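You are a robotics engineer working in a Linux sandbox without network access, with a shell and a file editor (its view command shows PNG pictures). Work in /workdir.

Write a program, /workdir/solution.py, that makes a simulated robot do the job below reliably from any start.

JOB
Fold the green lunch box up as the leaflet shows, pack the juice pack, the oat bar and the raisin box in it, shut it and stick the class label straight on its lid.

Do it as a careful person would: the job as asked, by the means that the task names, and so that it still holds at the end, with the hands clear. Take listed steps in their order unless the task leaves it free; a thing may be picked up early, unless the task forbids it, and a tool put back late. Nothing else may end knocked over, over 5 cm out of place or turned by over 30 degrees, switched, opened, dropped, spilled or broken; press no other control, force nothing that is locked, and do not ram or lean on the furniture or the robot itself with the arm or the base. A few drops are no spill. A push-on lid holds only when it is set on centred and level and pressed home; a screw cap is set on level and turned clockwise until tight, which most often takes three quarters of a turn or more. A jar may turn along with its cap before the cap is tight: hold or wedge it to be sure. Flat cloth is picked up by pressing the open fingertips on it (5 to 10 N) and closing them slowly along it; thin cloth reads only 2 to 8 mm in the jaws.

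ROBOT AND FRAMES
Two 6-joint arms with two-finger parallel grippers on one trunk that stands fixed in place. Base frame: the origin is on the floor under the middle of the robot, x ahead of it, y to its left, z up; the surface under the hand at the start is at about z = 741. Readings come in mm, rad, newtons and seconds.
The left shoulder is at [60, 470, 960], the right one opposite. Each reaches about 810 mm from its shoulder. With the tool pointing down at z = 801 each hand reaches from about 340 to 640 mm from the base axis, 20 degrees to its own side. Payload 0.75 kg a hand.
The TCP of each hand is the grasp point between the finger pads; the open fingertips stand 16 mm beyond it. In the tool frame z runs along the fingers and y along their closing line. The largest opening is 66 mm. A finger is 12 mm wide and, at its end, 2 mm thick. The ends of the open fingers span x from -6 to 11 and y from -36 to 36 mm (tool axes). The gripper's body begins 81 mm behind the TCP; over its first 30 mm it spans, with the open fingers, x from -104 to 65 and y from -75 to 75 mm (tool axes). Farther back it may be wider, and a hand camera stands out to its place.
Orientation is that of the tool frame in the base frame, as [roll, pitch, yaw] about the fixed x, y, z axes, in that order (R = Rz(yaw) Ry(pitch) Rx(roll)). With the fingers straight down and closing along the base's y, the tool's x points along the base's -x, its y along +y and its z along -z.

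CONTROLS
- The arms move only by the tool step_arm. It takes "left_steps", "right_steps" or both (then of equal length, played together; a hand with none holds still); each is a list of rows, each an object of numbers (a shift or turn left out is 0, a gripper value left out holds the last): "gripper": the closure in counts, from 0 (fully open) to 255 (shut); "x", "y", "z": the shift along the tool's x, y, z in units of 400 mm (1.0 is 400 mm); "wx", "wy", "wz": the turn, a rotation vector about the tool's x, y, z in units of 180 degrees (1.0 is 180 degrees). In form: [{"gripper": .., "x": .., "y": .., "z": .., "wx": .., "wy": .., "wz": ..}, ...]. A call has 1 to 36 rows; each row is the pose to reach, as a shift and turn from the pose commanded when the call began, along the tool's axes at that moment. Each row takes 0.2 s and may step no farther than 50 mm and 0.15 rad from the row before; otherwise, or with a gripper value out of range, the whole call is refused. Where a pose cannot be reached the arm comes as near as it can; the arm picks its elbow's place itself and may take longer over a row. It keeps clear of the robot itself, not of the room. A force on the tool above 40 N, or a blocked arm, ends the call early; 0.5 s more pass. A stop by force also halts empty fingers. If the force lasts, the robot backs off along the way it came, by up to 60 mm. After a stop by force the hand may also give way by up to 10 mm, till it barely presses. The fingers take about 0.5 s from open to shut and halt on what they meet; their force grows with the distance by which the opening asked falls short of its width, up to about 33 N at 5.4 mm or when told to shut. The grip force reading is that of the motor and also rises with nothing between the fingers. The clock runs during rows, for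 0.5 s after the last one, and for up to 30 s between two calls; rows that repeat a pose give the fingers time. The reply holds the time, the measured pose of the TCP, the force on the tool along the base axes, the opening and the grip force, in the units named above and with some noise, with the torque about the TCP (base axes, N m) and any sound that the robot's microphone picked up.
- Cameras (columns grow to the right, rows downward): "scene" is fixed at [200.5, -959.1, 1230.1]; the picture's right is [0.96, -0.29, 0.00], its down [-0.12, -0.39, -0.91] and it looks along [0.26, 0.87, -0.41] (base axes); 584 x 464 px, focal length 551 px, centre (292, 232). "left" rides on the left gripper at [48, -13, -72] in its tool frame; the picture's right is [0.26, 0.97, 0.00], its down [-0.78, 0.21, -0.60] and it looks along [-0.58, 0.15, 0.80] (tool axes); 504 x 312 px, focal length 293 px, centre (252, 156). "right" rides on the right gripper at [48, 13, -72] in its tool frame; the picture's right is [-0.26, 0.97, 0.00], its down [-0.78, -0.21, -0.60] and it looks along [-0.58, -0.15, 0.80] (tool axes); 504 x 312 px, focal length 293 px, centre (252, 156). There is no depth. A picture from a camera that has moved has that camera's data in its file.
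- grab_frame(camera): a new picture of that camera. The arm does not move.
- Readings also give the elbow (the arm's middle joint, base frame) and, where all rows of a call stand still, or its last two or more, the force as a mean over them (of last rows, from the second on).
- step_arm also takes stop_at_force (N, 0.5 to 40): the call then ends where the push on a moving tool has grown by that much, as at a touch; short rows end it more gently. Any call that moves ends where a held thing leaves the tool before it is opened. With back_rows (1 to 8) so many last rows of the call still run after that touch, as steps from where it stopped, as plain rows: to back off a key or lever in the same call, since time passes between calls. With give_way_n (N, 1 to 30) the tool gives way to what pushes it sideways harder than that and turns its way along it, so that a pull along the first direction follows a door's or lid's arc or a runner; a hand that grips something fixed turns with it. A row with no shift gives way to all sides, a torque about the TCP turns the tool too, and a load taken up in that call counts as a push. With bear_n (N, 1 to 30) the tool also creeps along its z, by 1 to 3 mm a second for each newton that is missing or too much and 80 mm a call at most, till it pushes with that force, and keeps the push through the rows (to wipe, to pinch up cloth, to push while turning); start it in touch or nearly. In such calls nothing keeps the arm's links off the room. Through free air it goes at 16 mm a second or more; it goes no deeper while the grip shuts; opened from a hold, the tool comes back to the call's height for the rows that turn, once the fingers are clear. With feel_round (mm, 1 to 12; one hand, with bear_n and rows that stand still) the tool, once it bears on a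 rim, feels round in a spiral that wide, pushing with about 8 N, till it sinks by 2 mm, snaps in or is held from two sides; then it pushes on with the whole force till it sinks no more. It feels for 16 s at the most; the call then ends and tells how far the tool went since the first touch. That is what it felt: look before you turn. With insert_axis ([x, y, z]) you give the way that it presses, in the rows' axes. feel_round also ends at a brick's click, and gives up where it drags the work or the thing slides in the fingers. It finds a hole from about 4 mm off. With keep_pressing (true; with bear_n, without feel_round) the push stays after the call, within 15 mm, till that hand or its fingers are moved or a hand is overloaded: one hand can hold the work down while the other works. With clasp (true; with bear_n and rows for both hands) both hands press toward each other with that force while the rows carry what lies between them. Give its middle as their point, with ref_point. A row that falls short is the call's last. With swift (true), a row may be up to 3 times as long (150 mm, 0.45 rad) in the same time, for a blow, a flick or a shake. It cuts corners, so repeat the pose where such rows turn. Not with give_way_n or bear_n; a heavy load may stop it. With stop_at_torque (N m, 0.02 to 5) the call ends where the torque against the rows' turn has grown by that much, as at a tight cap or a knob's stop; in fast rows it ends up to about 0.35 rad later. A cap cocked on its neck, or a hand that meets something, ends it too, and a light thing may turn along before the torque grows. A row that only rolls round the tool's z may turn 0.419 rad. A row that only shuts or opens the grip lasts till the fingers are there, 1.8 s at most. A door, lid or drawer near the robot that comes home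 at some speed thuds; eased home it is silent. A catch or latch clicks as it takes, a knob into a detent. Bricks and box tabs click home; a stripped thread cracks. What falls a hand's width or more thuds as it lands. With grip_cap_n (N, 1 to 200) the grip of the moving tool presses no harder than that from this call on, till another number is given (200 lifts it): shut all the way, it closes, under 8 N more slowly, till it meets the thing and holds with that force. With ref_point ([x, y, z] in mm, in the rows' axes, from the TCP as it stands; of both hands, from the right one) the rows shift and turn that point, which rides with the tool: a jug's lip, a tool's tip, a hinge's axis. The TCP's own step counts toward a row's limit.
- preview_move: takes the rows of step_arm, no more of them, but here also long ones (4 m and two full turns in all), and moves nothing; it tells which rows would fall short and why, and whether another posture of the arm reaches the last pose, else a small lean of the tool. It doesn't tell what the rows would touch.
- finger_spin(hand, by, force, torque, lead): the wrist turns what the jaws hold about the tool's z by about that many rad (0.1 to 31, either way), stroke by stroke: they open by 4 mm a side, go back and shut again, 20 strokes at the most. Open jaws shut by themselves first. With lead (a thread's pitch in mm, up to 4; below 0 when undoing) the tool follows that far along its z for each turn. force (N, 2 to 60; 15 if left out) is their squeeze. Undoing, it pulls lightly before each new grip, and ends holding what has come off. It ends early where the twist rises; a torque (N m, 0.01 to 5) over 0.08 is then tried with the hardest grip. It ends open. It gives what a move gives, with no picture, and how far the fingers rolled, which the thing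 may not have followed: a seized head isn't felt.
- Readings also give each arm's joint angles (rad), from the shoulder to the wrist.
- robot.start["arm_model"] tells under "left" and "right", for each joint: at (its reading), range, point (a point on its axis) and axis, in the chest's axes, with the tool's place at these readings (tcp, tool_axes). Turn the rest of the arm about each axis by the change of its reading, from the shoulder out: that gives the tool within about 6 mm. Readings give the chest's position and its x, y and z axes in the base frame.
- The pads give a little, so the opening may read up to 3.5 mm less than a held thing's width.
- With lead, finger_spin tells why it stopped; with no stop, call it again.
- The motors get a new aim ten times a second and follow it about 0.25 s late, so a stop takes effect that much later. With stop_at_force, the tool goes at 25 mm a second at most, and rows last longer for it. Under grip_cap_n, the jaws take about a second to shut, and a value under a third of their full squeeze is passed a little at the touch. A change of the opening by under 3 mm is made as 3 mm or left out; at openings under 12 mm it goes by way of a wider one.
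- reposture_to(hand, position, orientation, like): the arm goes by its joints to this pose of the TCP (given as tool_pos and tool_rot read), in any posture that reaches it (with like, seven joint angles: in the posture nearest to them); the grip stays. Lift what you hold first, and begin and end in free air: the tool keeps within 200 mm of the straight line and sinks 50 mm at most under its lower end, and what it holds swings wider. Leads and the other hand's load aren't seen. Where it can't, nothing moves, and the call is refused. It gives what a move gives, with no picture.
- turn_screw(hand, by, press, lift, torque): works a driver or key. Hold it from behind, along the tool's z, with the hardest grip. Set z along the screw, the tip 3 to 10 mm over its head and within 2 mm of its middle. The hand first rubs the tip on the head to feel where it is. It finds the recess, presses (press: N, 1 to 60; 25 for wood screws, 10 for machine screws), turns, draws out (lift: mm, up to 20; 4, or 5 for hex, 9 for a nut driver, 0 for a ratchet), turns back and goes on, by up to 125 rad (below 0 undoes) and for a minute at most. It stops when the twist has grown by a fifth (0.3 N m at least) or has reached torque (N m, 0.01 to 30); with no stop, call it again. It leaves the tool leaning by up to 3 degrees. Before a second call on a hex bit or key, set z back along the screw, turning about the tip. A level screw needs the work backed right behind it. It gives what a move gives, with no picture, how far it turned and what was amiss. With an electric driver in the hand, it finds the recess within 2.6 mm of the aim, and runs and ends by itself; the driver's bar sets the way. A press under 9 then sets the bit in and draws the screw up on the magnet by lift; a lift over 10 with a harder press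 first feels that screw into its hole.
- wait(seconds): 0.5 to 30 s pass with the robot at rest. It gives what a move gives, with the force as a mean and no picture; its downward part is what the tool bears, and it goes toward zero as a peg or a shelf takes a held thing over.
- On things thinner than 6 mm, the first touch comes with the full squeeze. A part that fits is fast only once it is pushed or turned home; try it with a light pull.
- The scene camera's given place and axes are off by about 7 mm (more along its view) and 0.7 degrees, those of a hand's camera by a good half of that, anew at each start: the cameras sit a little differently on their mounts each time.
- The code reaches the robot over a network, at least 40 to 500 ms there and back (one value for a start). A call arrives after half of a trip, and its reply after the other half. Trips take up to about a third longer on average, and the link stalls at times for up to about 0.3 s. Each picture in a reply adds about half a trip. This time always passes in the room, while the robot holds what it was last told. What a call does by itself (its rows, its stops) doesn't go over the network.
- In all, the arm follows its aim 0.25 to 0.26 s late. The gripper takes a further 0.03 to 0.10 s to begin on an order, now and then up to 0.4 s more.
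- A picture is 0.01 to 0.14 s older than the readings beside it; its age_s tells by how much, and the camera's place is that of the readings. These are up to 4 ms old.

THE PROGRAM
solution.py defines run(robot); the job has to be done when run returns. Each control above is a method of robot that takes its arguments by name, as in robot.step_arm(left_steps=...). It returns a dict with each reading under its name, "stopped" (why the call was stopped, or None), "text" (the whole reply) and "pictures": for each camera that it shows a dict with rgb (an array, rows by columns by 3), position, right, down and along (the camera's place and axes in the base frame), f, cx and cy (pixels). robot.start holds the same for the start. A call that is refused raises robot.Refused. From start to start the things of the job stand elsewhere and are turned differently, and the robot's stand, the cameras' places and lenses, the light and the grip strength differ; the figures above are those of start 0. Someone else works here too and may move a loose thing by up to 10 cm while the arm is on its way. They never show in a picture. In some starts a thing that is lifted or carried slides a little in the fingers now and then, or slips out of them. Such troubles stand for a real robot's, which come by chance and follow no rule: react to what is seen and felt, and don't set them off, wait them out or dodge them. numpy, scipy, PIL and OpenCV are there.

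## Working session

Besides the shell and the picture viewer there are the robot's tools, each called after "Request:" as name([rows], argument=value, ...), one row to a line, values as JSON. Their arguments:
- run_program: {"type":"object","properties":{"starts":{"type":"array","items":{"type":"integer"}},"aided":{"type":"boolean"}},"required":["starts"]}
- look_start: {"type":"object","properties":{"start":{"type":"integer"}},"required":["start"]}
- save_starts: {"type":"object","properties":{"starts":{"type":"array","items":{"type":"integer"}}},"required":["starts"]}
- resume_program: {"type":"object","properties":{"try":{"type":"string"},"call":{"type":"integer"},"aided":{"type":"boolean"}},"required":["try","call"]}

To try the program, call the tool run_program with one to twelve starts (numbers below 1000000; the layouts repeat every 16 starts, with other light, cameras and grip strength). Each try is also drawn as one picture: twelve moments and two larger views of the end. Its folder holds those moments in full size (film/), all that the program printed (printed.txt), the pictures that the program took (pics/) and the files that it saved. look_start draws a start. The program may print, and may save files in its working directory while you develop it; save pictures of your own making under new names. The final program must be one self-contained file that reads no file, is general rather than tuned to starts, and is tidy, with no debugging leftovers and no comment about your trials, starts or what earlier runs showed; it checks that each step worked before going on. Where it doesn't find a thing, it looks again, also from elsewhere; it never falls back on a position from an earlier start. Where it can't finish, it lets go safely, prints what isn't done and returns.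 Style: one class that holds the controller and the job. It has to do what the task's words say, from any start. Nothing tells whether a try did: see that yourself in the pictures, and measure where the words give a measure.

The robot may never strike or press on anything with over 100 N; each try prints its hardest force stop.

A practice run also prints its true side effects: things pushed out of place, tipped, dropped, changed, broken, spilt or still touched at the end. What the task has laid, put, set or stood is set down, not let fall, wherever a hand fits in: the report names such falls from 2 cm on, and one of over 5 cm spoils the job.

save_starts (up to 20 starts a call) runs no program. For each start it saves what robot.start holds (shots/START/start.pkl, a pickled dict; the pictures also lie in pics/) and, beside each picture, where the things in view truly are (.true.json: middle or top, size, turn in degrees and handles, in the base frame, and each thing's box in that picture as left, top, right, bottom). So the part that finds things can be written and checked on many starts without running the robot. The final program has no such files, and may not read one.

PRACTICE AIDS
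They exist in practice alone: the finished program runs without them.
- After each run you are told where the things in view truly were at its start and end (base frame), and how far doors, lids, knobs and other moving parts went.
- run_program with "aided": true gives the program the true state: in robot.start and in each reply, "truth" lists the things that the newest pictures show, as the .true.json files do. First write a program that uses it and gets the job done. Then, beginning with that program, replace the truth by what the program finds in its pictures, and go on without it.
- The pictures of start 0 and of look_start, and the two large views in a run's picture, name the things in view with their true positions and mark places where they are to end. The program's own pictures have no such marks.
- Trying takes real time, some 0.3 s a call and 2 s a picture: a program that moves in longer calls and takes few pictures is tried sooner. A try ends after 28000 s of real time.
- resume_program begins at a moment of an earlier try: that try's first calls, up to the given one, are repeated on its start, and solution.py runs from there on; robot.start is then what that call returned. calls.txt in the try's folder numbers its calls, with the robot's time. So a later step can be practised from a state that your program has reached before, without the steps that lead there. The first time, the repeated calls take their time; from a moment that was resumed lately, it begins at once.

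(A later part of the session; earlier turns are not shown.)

Request:
resume_program(try="121_start26", call=45, aided=true)

```text
start 26: the program ran to its end; ended at 122 s after 2 calls; force stops 1, the hardest at 59 N; side effects: none; picture: runs/124_start26/film.png
truly, at the start (base frame, mm): green lunch box middle [265.0, 114.0, 735.0], turned -68.0 degrees; juice pack middle [503.0, -309.0, 748.0], turned -115.0 degrees; green lunch box inside top [269.0, 116.0, 736.0], turned -68.0 degrees; oat bar middle [488.0, -93.0, 742.0], turned 72.0 degrees; raisin box middle [338.0, -225.0, 742.0], turned 89.0 degrees; class label middle [337.0, 435.0, 809.0], turned -52.0 degrees; green lunch box right inner wall middle [336.0, -64.0, 735.0], turned to 0.0 degrees (shut 90.0, open 0.0); green lunch box right wall top middle [324.0, -34.0, 735.0], turned to 0.0 degrees (shut 90.0, open 0.0); green lunch box right outer wall middle [312.0, -4.0, 735.0], turned to -0.0 degrees (shut 90.0, open 0.0); green lunch box right front ear middle [233.0, -26.0, 735.0], turned to -0.0 degrees (shut 90.0, open 0.0); green lunch box right back ear middle [385.0, 34.0, 735.0], turned to 0.0 degrees (shut 90.0, open 0.0); green lunch box back wall middle [342.0, 145.0, 735.0], turned to -0.0 degrees (shut 90.0, open 0.0); green lunch box left back ear middle [297.0, 255.0, 735.0], turned to 0.0 degrees (shut 90.0, open 0.0); green lunch box lid middle [418.0, 175.0, 735.0], turned to -0.0 degrees (shut 90.0, open 0.0); green lunch box left outer wall middle [218.0, 233.0, 735.0], turned to -0.0 degrees (shut 90.0, open 0.0); green lunch box right lid wing middle [459.0, 75.0, 735.0], turned to 0.0 degrees (shut 90.0, open 0.0)
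truly, at the end (base frame, mm): green lunch box middle [265.0, 114.0, 735.0], turned -68.0 degrees; juice pack middle [503.0, -309.0, 748.0], turned -115.0 degrees; green lunch box inside top [269.0, 116.0, 736.0], turned -68.0 degrees; oat bar middle [488.0, -93.0, 742.0], turned 72.0 degrees; class label middle [337.0, 435.0, 809.0], turned -52.0 degrees; leaflet middle [705.0, 157.0, 866.0], turned -89.0 degrees
truly, parts that move: green lunch box right inner wall turns from 90 (shut) to 0 (open) degrees: 0 at the start, 0 to 0 on the way, 0 at the end; green lunch box right wall top turns from 90 (shut) to 0 (open) degrees: 0 at the start, 0 to 0 on the way, 0 at the end; green lunch box right outer wall turns from 90 (shut) to 0 (open) degrees: -0 at the start, -0 to -0 on the way, -0 at the end; green lunch box right front ear turns from 90 (shut) to 0 (open) degrees: -0 at the start, -0 to -0 on the way, -0 at the end; green lunch box right back ear turns from 90 (shut) to 0 (open) degrees: 0 at the start, 0 to 0 on the way, 0 at the end; green lunch box back wall turns from 90 (shut) to 0 (open) degrees: -0 at the start, -0 to -0 on the way, -0 at the end; green lunch box left back ear turns from 90 (shut) to 0 (open) degrees: 0 at the start, 0 to 0 on the way, 0 at the end; green lunch box lid turns from 90 (shut) to 0 (open) degrees: -0 at the start, -0 to -0 on the way, -0 at the end
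```

```bash
cd /workdir/dev && head -9 ../runs/124_start26/out.txt | cut -c1-200; python3 -c "
import glob,cv2,numpy as np
F=sorted(glob.glob('/workdir/runs/124_start26/pics/*.png'))[-2:]; a,b=[cv2.imread(f) for f in F]; W=np.zeros((464,1100,3),np.uint8); W[:a.shape[0],:a.shape[1]]=a; W[:b.shape[0],590:590+b.shape[1]]=b[:,:510]; cv2.imwrite('/tmp/m.png',W)"
```

```text
t: 121.9
left_tool_pos: [804.7, 467.8, 1039.4]
left_tool_rot: [2.789, -1.342, 0.091]
left_contact_force: [-12.5, 0.1, 1.0]
left_torque: [0.16, -0.17, 1.19]
left_gripper_width: 64.8
left_gripper_force: 0.0
left_joint angles: [-0.089, 0.826, 0.0, 0.871, 1.302, 0.363, 1.859]
left_elbow: [320.1, 492.7, 1119.0]
```

View /tmp/m.png

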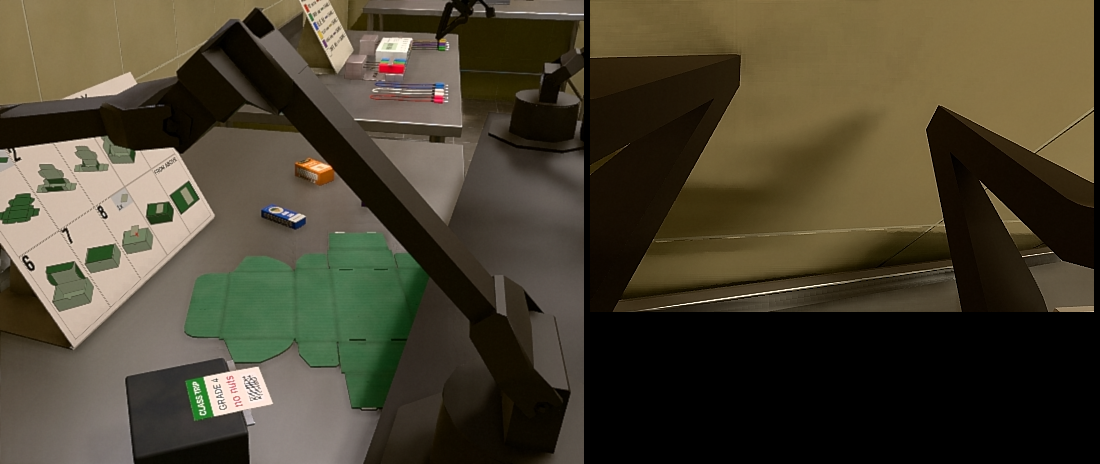

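```bash
cd /workdir/dev && cat > _e.py <<'E'
from ed import *
rep('''        qs = self.inverse(hand, cameras @ inv(MOUNT[hand]), 1)
''','''        cameras = cameras[self.venture((cameras @ inv(MOUNT[hand]))[:, :3, 3]) < 130]
        qs = self.inverse(hand, cameras @ inv(MOUNT[hand]), 1)
''')
rep('''    def look(self, target,''','''    def venture(self, points):
        """How far the points lie beyond the space between the robot and the things, which is known to have no walls."""
        known = np.vstack([*SHOULDER.values(), self.cloud(self.box_bodies()), *(thing.pose[:3, 3] for thing in self.things.values())])
        bounds = ConvexHull(known[:, :2]).equations
        return (points[:, :2] @ bounds[:, :2].T + bounds[:, 2]).max(1)

    def look(self, target,''')
rep('''        """Notes where the view shows a thing, if it does. Less of it need show where it is known to be."""
        likeness, pose = self.glimpse(view, name, near, reach)
''','''        return self.note(name, *self.glimpse(view, name, near, reach))

    def note(self, name, likeness, pose):
        """Notes where a thing is if the likeness is good enough. Less of it need show where it is known to be."""
''')
rep('''                likeness, pose = self.glimpse(view, name, place, 300)
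                if likeness > 0.4 and norm(tried - self.under(pose), axis=1).min() > 50:
                    places.insert(0, self.under(pose))
''','''                hints = self.glimpse(view, name, place, 300), self.glimpse(self.snap('scene'), name, self.middle, 550)
                for likeness, pose in sorted(hints, key=lambda hint: hint[0]):
                    if likeness > 0.4 and norm(tried - self.under(pose), axis=1).min() > 50:
                        self.note(name, likeness, pose)
                        places.insert(0, self.under(pose))
''')
rep("""elif self.angle(f'{side} outer') < 33:""","""elif self.angle(f'{side} outer') < (40 if self.locked_creases() else 36):""")
rep('''            raise Setback('the fingers missed the wall')
''','''            raise Setback('the fingers missed the wall')
        self.check_footing(gripped)
''')
rep('''    def roll(self, legs):''','''    def check_footing(self, angles):
        """Makes sure that the box has not slid away while the hand brought some creases to these angles."""
        before, self.state = self.state, self.bent(angles)
        self.loosen(12)
        self.doubt(angles)
        self.observe([self.snap('scene'), self.snap(self.hand)], scales=(8, 5, 2.5, 1))
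        if norm((self.state - before)[:2]) > 14:
            raise Setback('the box slid away')

    def roll(self, legs, gripped):''')
rep("self.roll(legs)","self.roll(legs, dict(zip(names, keys[0])))")
rep('''        x, inner = SIDES[side], names[-1]

        def plan(pitch, flip):
            keys = np.vstack([through((66, 4, 4, 0), (88, 17, 15, 0), (85, 38, 17, 0)),
                              (86, 44, 19, 8.5), (86, 50, 21, 17), through((86, 56, 23, 25), (87, 54, 36, 100), spacing=25)])
''','''        x, inner = SIDES[side], names[-1]
        keys = np.vstack([through((66, 4, 4, 0), (88, 17, 15, 0), (85, 38, 17, 0)),
                          (86, 44, 19, 8.5), (86, 50, 21, 17), through((86, 56, 23, 25), (87, 54, 36, 100), spacing=25)])

        def plan(pitch, flip):
''')
E
python3 _e.py; grep -h -A3 "^DO.* lock" ../runs/1[12]?_*/out.txt | grep -E "w[12]\.[0-9] p0" | awk 'NR%2==1' | cut -c1-90 | awk '{printf "%s,%s ",$7,$8}'; python3 build.py 121_start26 s472 <<'E'
def test(j):
    j.verbose=1
    j.perform(j.T(j.creasing('right'),0,True))
E
```

```text
5,3 2,4 9,3 2,-3 3,6 1,6 -0,3 6,5 -0,4 -7,2 1,7 -4,6 5,10 12,11 -2,-2 -0,-2 -2,-2 0,-2 -2,4 4,5 2,1 -5,-1 2,-1 -1,0 6,2 1,4 2,0 -0,-2 5,3 1,6 3,2 3,2 4,-0 2,2 -2,-1 3,-1 3,-0 5,-1 7,-1 0,0 2,1 -19,2 -6,4 0,2 -2,2 resume 121_start26 472
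```

Request:
resume_program(try="121_start26", call=472, aided=true)

```text
start 26: the program ran to its end; ended at 1107 s after 23 calls; force stops 1, the hardest at 59 N; side effects: none; picture: runs/125_start26/film.png
truly, at the start (base frame, mm): green lunch box middle [265.0, 114.0, 735.0], turned -68.0 degrees; juice pack middle [503.0, -309.0, 748.0], turned -115.0 degrees; green lunch box inside top [269.0, 116.0, 736.0], turned -68.0 degrees; oat bar middle [488.0, -93.0, 742.0], turned 72.0 degrees; raisin box middle [338.0, -225.0, 742.0], turned 89.0 degrees; class label middle [337.0, 435.0, 809.0], turned -52.0 degrees; green lunch box right inner wall middle [336.0, -64.0, 735.0], turned to 0.0 degrees (shut 90.0, open 0.0); green lunch box right wall top middle [324.0, -34.0, 735.0], turned to 0.0 degrees (shut 90.0, open 0.0); green lunch box right outer wall middle [312.0, -4.0, 735.0], turned to -0.0 degrees (shut 90.0, open 0.0); green lunch box right front ear middle [233.0, -26.0, 735.0], turned to -0.0 degrees (shut 90.0, open 0.0); green lunch box right back ear middle [385.0, 34.0, 735.0], turned to 0.0 degrees (shut 90.0, open 0.0); green lunch box back wall middle [342.0, 145.0, 735.0], turned to -0.0 degrees (shut 90.0, open 0.0); green lunch box left back ear middle [297.0, 255.0, 735.0], turned to 0.0 degrees (shut 90.0, open 0.0); green lunch box lid middle [418.0, 175.0, 735.0], turned to -0.0 degrees (shut 90.0, open 0.0); green lunch box left outer wall middle [218.0, 233.0, 735.0], turned to -0.0 degrees (shut 90.0, open 0.0); green lunch box right lid wing middle [459.0, 75.0, 735.0], turned to 0.0 degrees (shut 90.0, open 0.0)
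truly, at the end (base frame, mm): green lunch box middle [319.0, -119.0, 735.0], turned 84.0 degrees; juice pack middle [472.0, -438.0, 748.0], turned -41.0 degrees; green lunch box inside top [315.0, -119.0, 736.0], turned 84.0 degrees; oat bar middle [371.0, -430.0, 742.0], turned 143.0 degrees; raisin box middle [587.0, -371.0, 742.0], turned -35.0 degrees; class label middle [337.0, 435.0, 809.0], turned -52.0 degrees; green lunch box right inner wall middle [337.0, 55.0, 788.0], turned to 1.8 degrees (shut 90.0, open 0.0); green lunch box right wall top middle [334.0, 30.0, 769.0], turned to 1.9 degrees (shut 90.0, open 0.0); green lunch box right lid wing middle [237.0, -1.0, 839.0], turned to 0.1 degrees (shut 90.0, open 0.0); green lunch box right outer wall middle [331.0, 3.0, 751.0], turned to 33.8 degrees (shut 90.0, open 0.0); green lunch box right front ear middle [364.0, -24.0, 766.0], turned to 80.2 degrees (shut 90.0, open 0.0); green lunch box right back ear middle [287.0, -14.0, 769.0], turned to 73.8 degrees (shut 90.0, open 0.0); green lunch box lid middle [225.0, -109.0, 838.0], turned to -0.0 degrees (shut 90.0, open 0.0); green lunch box tuck flap middle [198.0, -106.0, 911.0], turned to 0.0 degrees (shut 90.0, open 0.0); green lunch box front wall middle [377.0, -125.0, 763.0], turned to 80.9 degrees (shut 90.0, open 0.0); green lunch box back wall middle [254.0, -112.0, 762.0], turned to 69.0 degrees (shut 90.0, open 0.0)
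truly, parts that move: green lunch box right inner wall turns from 90 (shut) to 0 (open) degrees: 0 at the start, 0 to 13.9 on the way, 1.8 at the end; green lunch box right wall top turns from 90 (shut) to 0 (open) degrees: 0 at the start, 0 to 13.9 on the way, 1.9 at the end; green lunch box right outer wall turns from 90 (shut) to 0 (open) degrees: -0 at the start, -0.1 to 63.1 on the way, 33.8 at the end; green lunch box right front ear turns from 90 (shut) to 0 (open) degrees: -0 at the start, -23.2 to 135.9 on the way, 80.2 at the end; green lunch box right back ear turns from 90 (shut) to 0 (open) degrees: 0 at the start, -1.7 to 126 on the way, 73.8 at the end; green lunch box back wall turns from 90 (shut) to 0 (open) degrees: -0 at the start, -0 to 138.5 on the way, 69 at the end; green lunch box left back ear turns from 90 (shut) to 0 (open) degrees: 0 at the start, -3.2 to 130.1 on the way, 76.3 at the end; green lunch box lid turns from 90 (shut) to 0 (open) degrees: -0 at the start, -1.1 to 0.6 on the way, -0 at the end
```

```bash
cd /workdir/dev && cut -c1-130 ../runs/125_start26/out.txt; sed -n 473,486p ../runs/121_start26/calls.txt | tr '\n' ';'; python3 pv.py 125_start26 2 1.1 479 482 478 481
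```

```text
obs0 476 sl ok 62/63 mv 1 -0 rfe:76 ri:3 | d[ 7.8 -2.1  2.9] 2.2 t0 li=1 rbe=73 rt=1 ri=1
DO 472 t1080 fold right outer l 94 6 0 -1 @321 -102 84 r628/149
  mv 477 err [-4.6 -4.7 19.3] F [5. 5. 4.] w 66/66.0 0 p0
  > 479 t1083 w66.0 p0 box -9 1 0 0 fr=87 ba=69 lfe=84 lbe=76 lo=44 rfe=76 rbe=73 ro=24
  mv 480 err [-5.  -5.1 18.5] F [ 0. -2.  0.] w 0/1.8 33 p0
  > 482 t1087 w1.8 p0 box -17 -4 2 3 fr=85 ro=30
  mv 483 err [-4.7 -4.3 20.9] F [12.  9.  1.] w 0/1.8 33 p0
  > 485 t1090 w1.8 p0 box -27 -4 2 3 fr=81 rfe=83 rbe=77 ro=63 rt=14 ri=14
  mv 487 err [-4.4 -6.6 19.7] F [-5. -7. -5.] w 36/36.0 0 p0
  > 489 t1103 w36.0 p0 box -18 1 1 0 rfe=80 rbe=74 ro=39 rt=2 ri=2
  mv 490 err [-1.8 -2.3 18. ] F [-5. -7. -3.] w 66/66.0 0 p0
  > 492 t1105 w66.0 p0 box -18 0 0 0 ro=34
obs1 493 sl ok 72/75 mv 27 -1 fr:81 lo:45 ro:35 | d[ 9.  -2.3  2.9] 1.4 t0 rfe=80 rbe=74 rt=2
  = 495 t1105 w66.0 p0 box 9 -2 1 0
== MARK end 495 t 1105.3 cpu 3
473 1075.0 s step_arm;474 1079.3 s step_arm;475 1079.4 s grab_frame;476 1079.6 s grab_frame;477 1083.1 s step_arm;478 1086.5 s step_arm;479 1090.0 s step_arm;480 1090.1 s grab_frame;481 1090.3 s grab_frame;482 1093.8 s step_arm;483 1093.9 s grab_frame;484 1094.1 s grab_frame;485 1095.4 s grab_frame;486 1098.8 s step_arm;
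```

```bash
cd /workdir/dev && grep -E "^DO.* l |  !" ../runs/121_start26/out.txt | cut -c1-130; grep -v "grab_frame\|step_arm\|wait" ../runs/121_start26/calls.txt; cat > /tmp/t.py <<'E'
exec(open('/workdir/dev/core.py').read())
for run in sys.argv[1:]:
    R=Replay(run); j=R.j; last={h:np.zeros(3) for h in HANDS}; o=[]
    for k,b in R.log['ck'].items():
        d=pickle.loads(b); n=d['n']; e=[p for (m,c),p in R.log['pics'].items() if m==n]
        if not e: continue
        j.reply=e[0]['reply']
        for h in HANDS:
            err=j.forward(h,j.read_joints(h))[:3,3]-j.forward(h,d['aim'][h])[:3,3]
            if norm(err-last[h])>7: o.append('%s %s %s'%(k,h[0],err.round())); last[h]=err
    print(run,*o)
E
python3 /tmp/t.py $(ls ../runs | grep -E "^(118|121)_")
```

```text
  ! 45 stopped in row 14 (left hand): the force on the tool passed its limit at 59 N (the readings are from after the
DO 71 t175 drag box l 0 90 @269 108 -70 r418/-10
DO 83 t194 drag box l 0 -90 @287 143 -74 r398/-18
DO 94 t209 lift right front ear l 52 -12 1 @305 109 -73 r436/-17
DO 109 t227 lift right front ear l 52 -12 1 @305 114 -75 r432/-19
DO 224 t486 fold front l 140 62 35 0 1 @367 138 -51 r452/-4
DO 241 t517 lift left back ear l 45 0 1 @364 138 -50 r450/-2
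DO 256 t545 slide box l [86 87] 28 0 1 @370 133 -50 r458/-3
DO 270 t583 fold back l 142 42 -1 @308 95 -89 r450/-33
  ! 279 left hand out of reach, approached as far as the arm can: row 1 (row 1: the arm would meet the robot's body
  ! 280 left hand out of reach, approached as far as the arm can: row 1 (row 1: the arm would meet the robot's body
DO 472 t1079 fold right outer l 94 6 0 -1 @320 -101 84 r627/150
DO 485 t1099 fold right outer l 94 6 0 -1 @318 -109 82 r634/148
DO 497 t1118 fold right outer l 94 6 0 -1 @320 -109 83 r634/149
DO 509 t1138 fold right outer l 94 6 0 -1 @321 -108 84 r634/150
DO 521 t1157 fold right outer l 94 6 10 -1 @322 -108 85 r634/151
1 1.0 s reposture_to
2 1.9 s reposture_to
47 125.9 s reposture_to
118_start10
118_start11
118_start12 s687 r [4. 0. 7.] s713 r [-1. -1. -1.]
118_start14
118_start15
118_start2
118_start8
118_start9
121_start10
121_start11
121_start13
121_start18
121_start21
121_start23 s660 r [-8. -3.  7.] s846 r [-1.  0. -0.]
121_start26
121_start8
```

```bash
cd /workdir/dev && grep -h "out of reach" ../runs/1[012]*/out.txt | cut -c1-130 | sed -E 's/^ *! [0-9]+//' | sort | uniq -c | sort -rn | head; grep -c "out of reach" ../runs/1[12]*/out.txt | grep -v ":0"; awk '/^DO 6[0-9][0-9] /||/! 6[0-9][0-9] /' ../runs/121_start23/out.txt ../runs/118_start12/out.txt | cut -c1-130; grep reposture ../runs/121_start23/calls.txt | tr '\n' ';'
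```

```text
      2  left hand out of reach, approached as far as the arm can: row 1 (row 1: the arm would meet the robot's body
      1  right hand out of reach, approached as far as the arm can: row 9 (row 9: the arm would meet the robot's body
      1  right hand out of reach, approached as far as the arm can: row 4 (row 4: the arm is stretched
      1  right hand out of reach, approached as far as the arm can: row 4 (row 4: joint 6 at its end (1 is at the shoul
      1  right hand out of reach, approached as far as the arm can: row 4 (row 4: joint 5 at its end (1 is at the shoul
      1  right hand out of reach, approached as far as the arm can: row 23 (row 23: the arm can't take that pose from t
      1  left hand out of reach, approached as far as the arm can: row 4 (row 4: the arm would meet the robot's body
      1  left hand out of reach, approached as far as the arm can: row 14 (row 14: the arm can't take that pose from th
../runs/111_start4/out.txt:1
../runs/113_start6/out.txt:1
../runs/115_start10/out.txt:1
../runs/118_start12/out.txt:3
../runs/121_start23/out.txt:1
../runs/121_start26/out.txt:2
DO 606 t1072 pack juice pack r 51 @423 -652 55 r406/81
DO 621 t1094 take raisin box r -12 180 @418 -649 56 r401/83
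DO 627 t1110 pack raisin box r -51 @419 -649 56 r401/83
DO 647 t1141 take oat bar r 12 0 @414 -648 54 r396/80
  ! 650 right hand out of reach, approached as far as the arm can: row 9 (row 9: the arm would meet the robot's body
DO 653 t1156 set oat bar aside r [  60 -870] @414 -648 54 r396/80
DO 660 t1175 take oat bar r 0 0 @414 -648 54 r396/80
DO 677 t1204 pack oat bar r -2 @415 -648 53 r397/80
DO 689 t1221 fold left wing r 118 15 1 @412 -647 53 r394/80
DO 611 t1229 slide box l [88 88] 28 0 1 @435 246 69 r437/100
DO 623 t1257 take juice pack r 0 180 @373 47 -81 r605/-140
DO 630 t1277 pack juice pack r 51 @373 47 -81 r605/-140
DO 642 t1300 take raisin box r 0 180 @385 47 -78 r610/-136
DO 656 t1345 slide box l [87 87] 28 0 1 @389 69 -76 r518/-25
DO 668 t1373 take raisin box r 12 180 @387 49 -66 r614/-123
DO 675 t1390 pack raisin box r -51 @385 51 -67 r614/-125
DO 687 t1421 take oat bar r 0 180 @385 67 -67 r628/-126
  ! 695 right hand out of reach, approached as far as the arm can: row 23 (row 23: the arm can't take that pose from t
  ! 696 right hand out of reach, approached as far as the arm can: row 4 (row 4: joint 6 at its end (1 is at the shoul
  ! 698 right hand out of reach, approached as far as the arm can: row 4 (row 4: the arm is stretched
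DO 696 t1454 set oat bar aside r [ 416 -288] @385 67 -67 r628/-126
1 1.0 s reposture_to;2 1.9 s reposture_to;192 317.8 s reposture_to;840 1473.0 s reposture_to;
```

```bash
cd /workdir/dev && python3 build.py <<'E'
def test(j):
    print([l for l in j.robot.start['text'].split('\n') if not l.startswith(('left_','right_','chest'))], j.robot.start['stopped'], list(j.robot.start))
    for z in (0.1,0.1,0.1):
        r=j.robot.step_arm(right_steps=[dict(x=0.11*k) for k in range(1,4)]); print([l for l in r['text'].split('\n') if not l.startswith(('left_','right_','chest'))],r['stopped'],r['right_tool_pos'])
E
```

```text
(no output)
```

Request:
resume_program(try="121_start26", call=279)

```text
start 26: the program ran to its end; ended at 598 s after 3 calls; force stops 1, the hardest at 59 N; side effects: lunch box left back ear is still touched; picture: runs/126_start26/film.png
truly, at the start (base frame, mm): green lunch box middle [265.0, 114.0, 735.0], turned -68.0 degrees; juice pack middle [503.0, -309.0, 748.0], turned -115.0 degrees; green lunch box inside top [269.0, 116.0, 736.0], turned -68.0 degrees; oat bar middle [488.0, -93.0, 742.0], turned 72.0 degrees; raisin box middle [338.0, -225.0, 742.0], turned 89.0 degrees; class label middle [337.0, 435.0, 809.0], turned -52.0 degrees; green lunch box right inner wall middle [336.0, -64.0, 735.0], turned to 0.0 degrees (shut 90.0, open 0.0); green lunch box right wall top middle [324.0, -34.0, 735.0], turned to 0.0 degrees (shut 90.0, open 0.0); green lunch box right outer wall middle [312.0, -4.0, 735.0], turned to -0.0 degrees (shut 90.0, open 0.0); green lunch box right front ear middle [233.0, -26.0, 735.0], turned to -0.0 degrees (shut 90.0, open 0.0); green lunch box right back ear middle [385.0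, 34.0, 735.0], turned to 0.0 degrees (shut 90.0, open 0.0); green lunch box back wall middle [342.0, 145.0, 735.0], turned to -0.0 degrees (shut 90.0, open 0.0); green lunch box left back ear middle [297.0, 255.0, 735.0], turned to 0.0 degrees (shut 90.0, open 0.0); green lunch box lid middle [418.0, 175.0, 735.0], turned to -0.0 degrees (shut 90.0, open 0.0); green lunch box left outer wall middle [218.0, 233.0, 735.0], turned to -0.0 degrees (shut 90.0, open 0.0); green lunch box right lid wing middle [459.0, 75.0, 735.0], turned to 0.0 degrees (shut 90.0, open 0.0)
truly, at the end (base frame, mm): juice pack middle [472.0, -438.0, 748.0], turned -41.0 degrees; oat bar middle [371.0, -431.0, 742.0], turned 142.0 degrees; raisin box middle [588.0, -372.0, 742.0], turned -35.0 degrees; class label middle [337.0, 435.0, 809.0], turned -52.0 degrees; green lunch box left back ear middle [335.0, 214.0, 754.0], turned to -2.9 degrees (shut 90.0, open 0.0); green lunch box left outer wall middle [303.0, 228.0, 735.0], turned to 0.2 degrees (shut 90.0, open 0.0); green lunch box left wall top middle [308.0, 260.0, 735.0], turned to 1.3 degrees (shut 90.0, open 0.0); green lunch box left inner wall middle [314.0, 291.0, 736.0], turned to 1.1 degrees (shut 90.0, open 0.0); green lunch box lid middle [255.0, 107.0, 810.0], turned to -0.6 degrees (shut 90.0, open 0.0); green lunch box front wall middle [227.0, 112.0, 764.0], turned to 85.9 degrees (shut 90.0, open 0.0); green lunch box tuck flap middle [198.0, 117.0, 862.0], turned to 0.0 degrees (shut 90.0, open 0.0); label feeder middle [371.0, 462.0, 771.0], turned -52.0 degrees; green lunch box right lid wing middle [236.0, 1.0, 810.0], turned to 0.1 degrees (shut 90.0, open 0.0); green lunch box right front ear middle [206.0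, -5.0, 763.0], turned to -3.6 degrees (shut 90.0, open 0.0); green lunch box right inner wall middle [250.0, -87.0, 736.0], turned to 1.0 degrees (shut 90.0, open 0.0); leaflet middle [717.0, 157.0, 866.0], turned -89.0 degrees
truly, parts that move: green lunch box right inner wall turns from 90 (shut) to 0 (open) degrees: 0 at the start, 0 to 1.4 on the way, 1 at the end; green lunch box right wall top turns from 90 (shut) to 0 (open) degrees: 0 at the start, 0 to 1.3 on the way, 1.2 at the end; green lunch box right outer wall turns from 90 (shut) to 0 (open) degrees: -0 at the start, -0 to 0.3 on the way, 0.1 at the end; green lunch box right front ear turns from 90 (shut) to 0 (open) degrees: -0 at the start, -23.7 to 66.2 on the way, -3.6 at the end; green lunch box right back ear turns from 90 (shut) to 0 (open) degrees: 0 at the start, 0 to 0.5 on the way, 0.5 at the end; green lunch box back wall turns from 90 (shut) to 0 (open) degrees: -0 at the start, -0 to 137.9 on the way, 137.9 at the end; green lunch box left back ear turns from 90 (shut) to 0 (open) degrees: 0 at the start, -3 to 55.7 on the way, -2.9 at the end; green lunch box lid turns from 90 (shut) to 0 (open) degrees: -0 at the start, -0.6 to 0.6 on the way, -0.6 at the end
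```

```bash
cd /workdir/dev && cut -c1-900 ../runs/126_start26/out.txt | grep -v "  !"
```

```text
['t: 594.8', "left hand out of reach, approached as far as the arm can: row 1 (row 1: the arm would meet the robot's body; short by 4.0 mm and 0.017 rad)", "left joints allow a turn about the tool's z of: [0.0, -4.189]", 'stops so far: 1, the hardest at 59 N'] None ['stopped', 'text', 't', 'left_tool_pos', 'left_tool_rot', 'left_contact_force', 'left_torque', 'left_gripper_width', 'left_gripper_force', 'left_joint angles', 'left_elbow', 'left hand out of reach, approached as far as the arm can', 'right_tool_pos', 'right_tool_rot', 'right_contact_force', 'right_torque', 'right_gripper_width', 'right_gripper_force', 'right_joint angles', 'right_elbow', "left joints allow a turn about the tool's z of", 'chest position', 'chest axes', 'stops so far', 'pictures', 'arm_model']
['t: 596.2', "right hand out of reach, approached as far as the arm can: row 3 (row 3: the arm would meet the robot's body; short by 20.0 mm and 0.0 rad)", "right joints allow a turn about the tool's z of: [2.793, -2.269]", 'stops so far: 1, the hardest at 59 N'] None [196.1, -472.2, 976.2]
['t: 597.0', "right hand out of reach, approached as far as the arm can: row 1 (row 1: the arm would meet the robot's body; short by 42.0 mm and 0.0 rad)", "right joints allow a turn about the tool's z of: [0.349, -2.094]", 'stops so far: 1, the hardest at 59 N'] None [195.2, -471.7, 975.3]
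['t: 597.9', "right hand out of reach, approached as far as the arm can: row 1 (row 1: the arm can't take that pose from this posture; short by 44.0 mm and 0.0 rad)", "right joints allow a turn about the tool's z of: [0.349, -2.094]", 'stops so far: 1, the hardest at 59 N'] None [195.2, -471.7, 975.3]
== MARK end 3 t 594.8 cpu 1
```

```bash
cd /workdir/dev && cat > _e.py <<'E'
from ed import *
rep('''                raise (Slipped if 'left the tool' in self.reply['stopped'] else Setback)(self.reply['stopped'])
''','''                raise (Slipped if 'left the tool' in self.reply['stopped'] else Setback)(self.reply['stopped'])
            self.mind_shortfall(hand, [base] + poses[first:])

    def mind_shortfall(self, hand, poses):
        """A row that is out of reach ends its call, and the command stays where the arm has got to."""
        short = re.search(r'row (\\d+):.*short by ([\\d.]+) mm', self.reply['text'])
        if short:
            before, wanted = poses[int(short[1]) - 1:][:2]
            self.command[hand] = blend(wanted, before, min(float(short[2]) / max(norm((wanted - before)[:3, 3]), 0.1), 1))
            self.adrift.add(hand)
            if norm((poses[-1] - self.command[hand])[:3, 3]) > 12:
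                self.aim[hand], self.push = self.read_joints(hand), 0.0
                raise Setback('the arm fell short')
''')
rep('''['_contact_force']) < felt:''' if 0 else '''_contact_force']) < felt:''','''_contact_force']) < felt and self.hand not in self.adrift:''')
rep('import itertools\n','import itertools\nimport re\n')
rep('''        if norm((self.state - before)[:2]) > 14:''','''        if abs(apply(inv(self.footing(before)), self.state[:3])[0]) > 13:''')
E
python3 _e.py; python3 build.py 121_start21 s402 <<'E'
def test(j):
    j.watch=('lock',)
    j.perform(j.rolling('right'))
    for _ in range(3):
        if 'right' not in j.done: j.fold()
E
python3 - <<'E'
import cv2,numpy as np
ids=[0,1,2,3,4,5,6,7,9,10,11,12,13,14,15,18,21,22,23,27]
ims=[cv2.resize(cv2.imread(f'/workdir/shots/{i}/pics/000_scene.png'),None,fx=.5,fy=.5,interpolation=cv2.INTER_AREA) for i in ids]
for i,m in zip(ids,ims): cv2.putText(m,str(i),(2,14),0,.5,(0,255,255),1)
cv2.imwrite('/tmp/m.png',np.vstack([np.hstack(ims[k:k+5]) for k in range(0,20,5)]))
E
```

```text
resume 121_start21 402
```

Request:
resume_program(try="121_start21", call=402, aided=true)

```text
start 21: the program ran to its end; ended at 951 s after 101 calls; force stops 0; side effects: none; picture: runs/127_start21/film.png
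truly, at the start (base frame, mm): green lunch box middle [339.0, 361.0, 749.0], turned -39.0 degrees; juice pack middle [656.0, 225.0, 763.0], turned 80.0 degrees; green lunch box inside top [341.0, 365.0, 751.0], turned -39.0 degrees; oat bar middle [691.0, 366.0, 756.0], turned -83.0 degrees; raisin box middle [554.0, 603.0, 757.0], turned -116.0 degrees; class label middle [141.0, 721.0, 823.0], turned -24.0 degrees; label feeder middle [158.0, 760.0, 785.0], turned -24.0 degrees; green lunch box right front ear middle [379.0, 223.0, 749.0], turned to -0.0 degrees (shut 90.0, open 0.0); green lunch box front wall middle [286.0, 298.0, 749.0], turned to 0.0 degrees (shut 90.0, open 0.0); green lunch box right inner wall middle [487.0, 240.0, 749.0], turned to 0.0 degrees (shut 90.0, open 0.0); green lunch box right wall top middle [462.0, 260.0, 749.0], turned to 0.0 degrees (shut 90.0, open 0.0); green lunch box right outer wall middle [437.0, 280.0, 749.0], turned to -0.0 degrees (shut 90.0, open 0.0); green lunch box left lid wing middle [360.0, 558.0, 749.0], turned to 0.0 degrees (shut 90.0, open 0.0); leaflet middle [560.0, 798.0, 880.0], turned -28.0 degrees; green lunch box left inner wall middle [191.0, 483.0, 749.0], turned to 0.0 degrees (shut 90.0, open 0.0)
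truly, at the end (base frame, mm): green lunch box middle [411.0, 421.0, 749.0], turned 83.0 degrees; juice pack middle [656.0, 225.0, 763.0], turned 80.0 degrees; oat bar middle [691.0, 366.0, 756.0], turned -83.0 degrees; raisin box middle [556.0, 606.0, 757.0], turned -116.0 degrees; green lunch box right lid wing middle [369.0, 535.0, 860.0], turned to -1.3 degrees (shut 90.0, open 0.0); green lunch box right wall top middle [423.0, 515.0, 808.0], turned to 82.3 degrees (shut 90.0, open 0.0); green lunch box lid middle [356.0, 428.0, 860.0], turned to -0.2 degrees (shut 90.0, open 0.0); green lunch box right inner wall middle [423.0, 511.0, 780.0], turned to 96.9 degrees (shut 90.0, open 0.0); green lunch box right outer wall middle [423.0, 519.0, 778.0], turned to 89.5 degrees (shut 90.0, open 0.0); green lunch box tuck flap middle [354.0, 428.0, 937.0], turned to 0.0 degrees (shut 90.0, open 0.0); green lunch box back wall middle [357.0, 428.0, 778.0], turned to 89.1 degrees (shut 90.0, open 0.0); green lunch box front wall middle [465.0, 414.0, 778.0], turned to 89.2 degrees (shut 90.0, open 0.0); green lunch box left wall top middle [399.0, 326.0, 808.0], turned to 78.4 degrees (shut 90.0, open 0.0); green lunch box left lid wing middle [342.0, 320.0, 860.0], turned to 1.1 degrees (shut 90.0, open 0.0); green lunch box left outer wall middle [399.0, 323.0, 778.0], turned to 89.6 degrees (shut 90.0, open 0.0); leaflet middle [560.0, 798.0, 880.0], turned -28.0 degrees
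truly, parts that move: green lunch box right front ear turns from 90 (shut) to 0 (open) degrees: -0 at the start, -43.7 to 143.1 on the way, 89.5 at the end; green lunch box front wall turns from 90 (shut) to 0 (open) degrees: 0 at the start, -1.7 to 152.2 on the way, 89.2 at the end; green lunch box right inner wall turns from 90 (shut) to 0 (open) degrees: 0 at the start, 0 to 100.1 on the way, 96.9 at the end; green lunch box right wall top turns from 90 (shut) to 0 (open) degrees: 0 at the start, 0 to 93.6 on the way, 82.3 at the end; green lunch box right outer wall turns from 90 (shut) to 0 (open) degrees: -0 at the start, -0 to 90.4 on the way, 89.5 at the end; green lunch box left lid wing turns from 90 (shut) to 0 (open) degrees: 0 at the start, 0 to 1.2 on the way, 1.1 at the end; green lunch box left inner wall turns from 90 (shut) to 0 (open) degrees: 0 at the start, 0 to 117.2 on the way, 100.7 at the end; green lunch box left outer wall turns from 90 (shut) to 0 (open) degrees: -0 at the start, -0 to 91.4 on the way, 89.6 at the end
```

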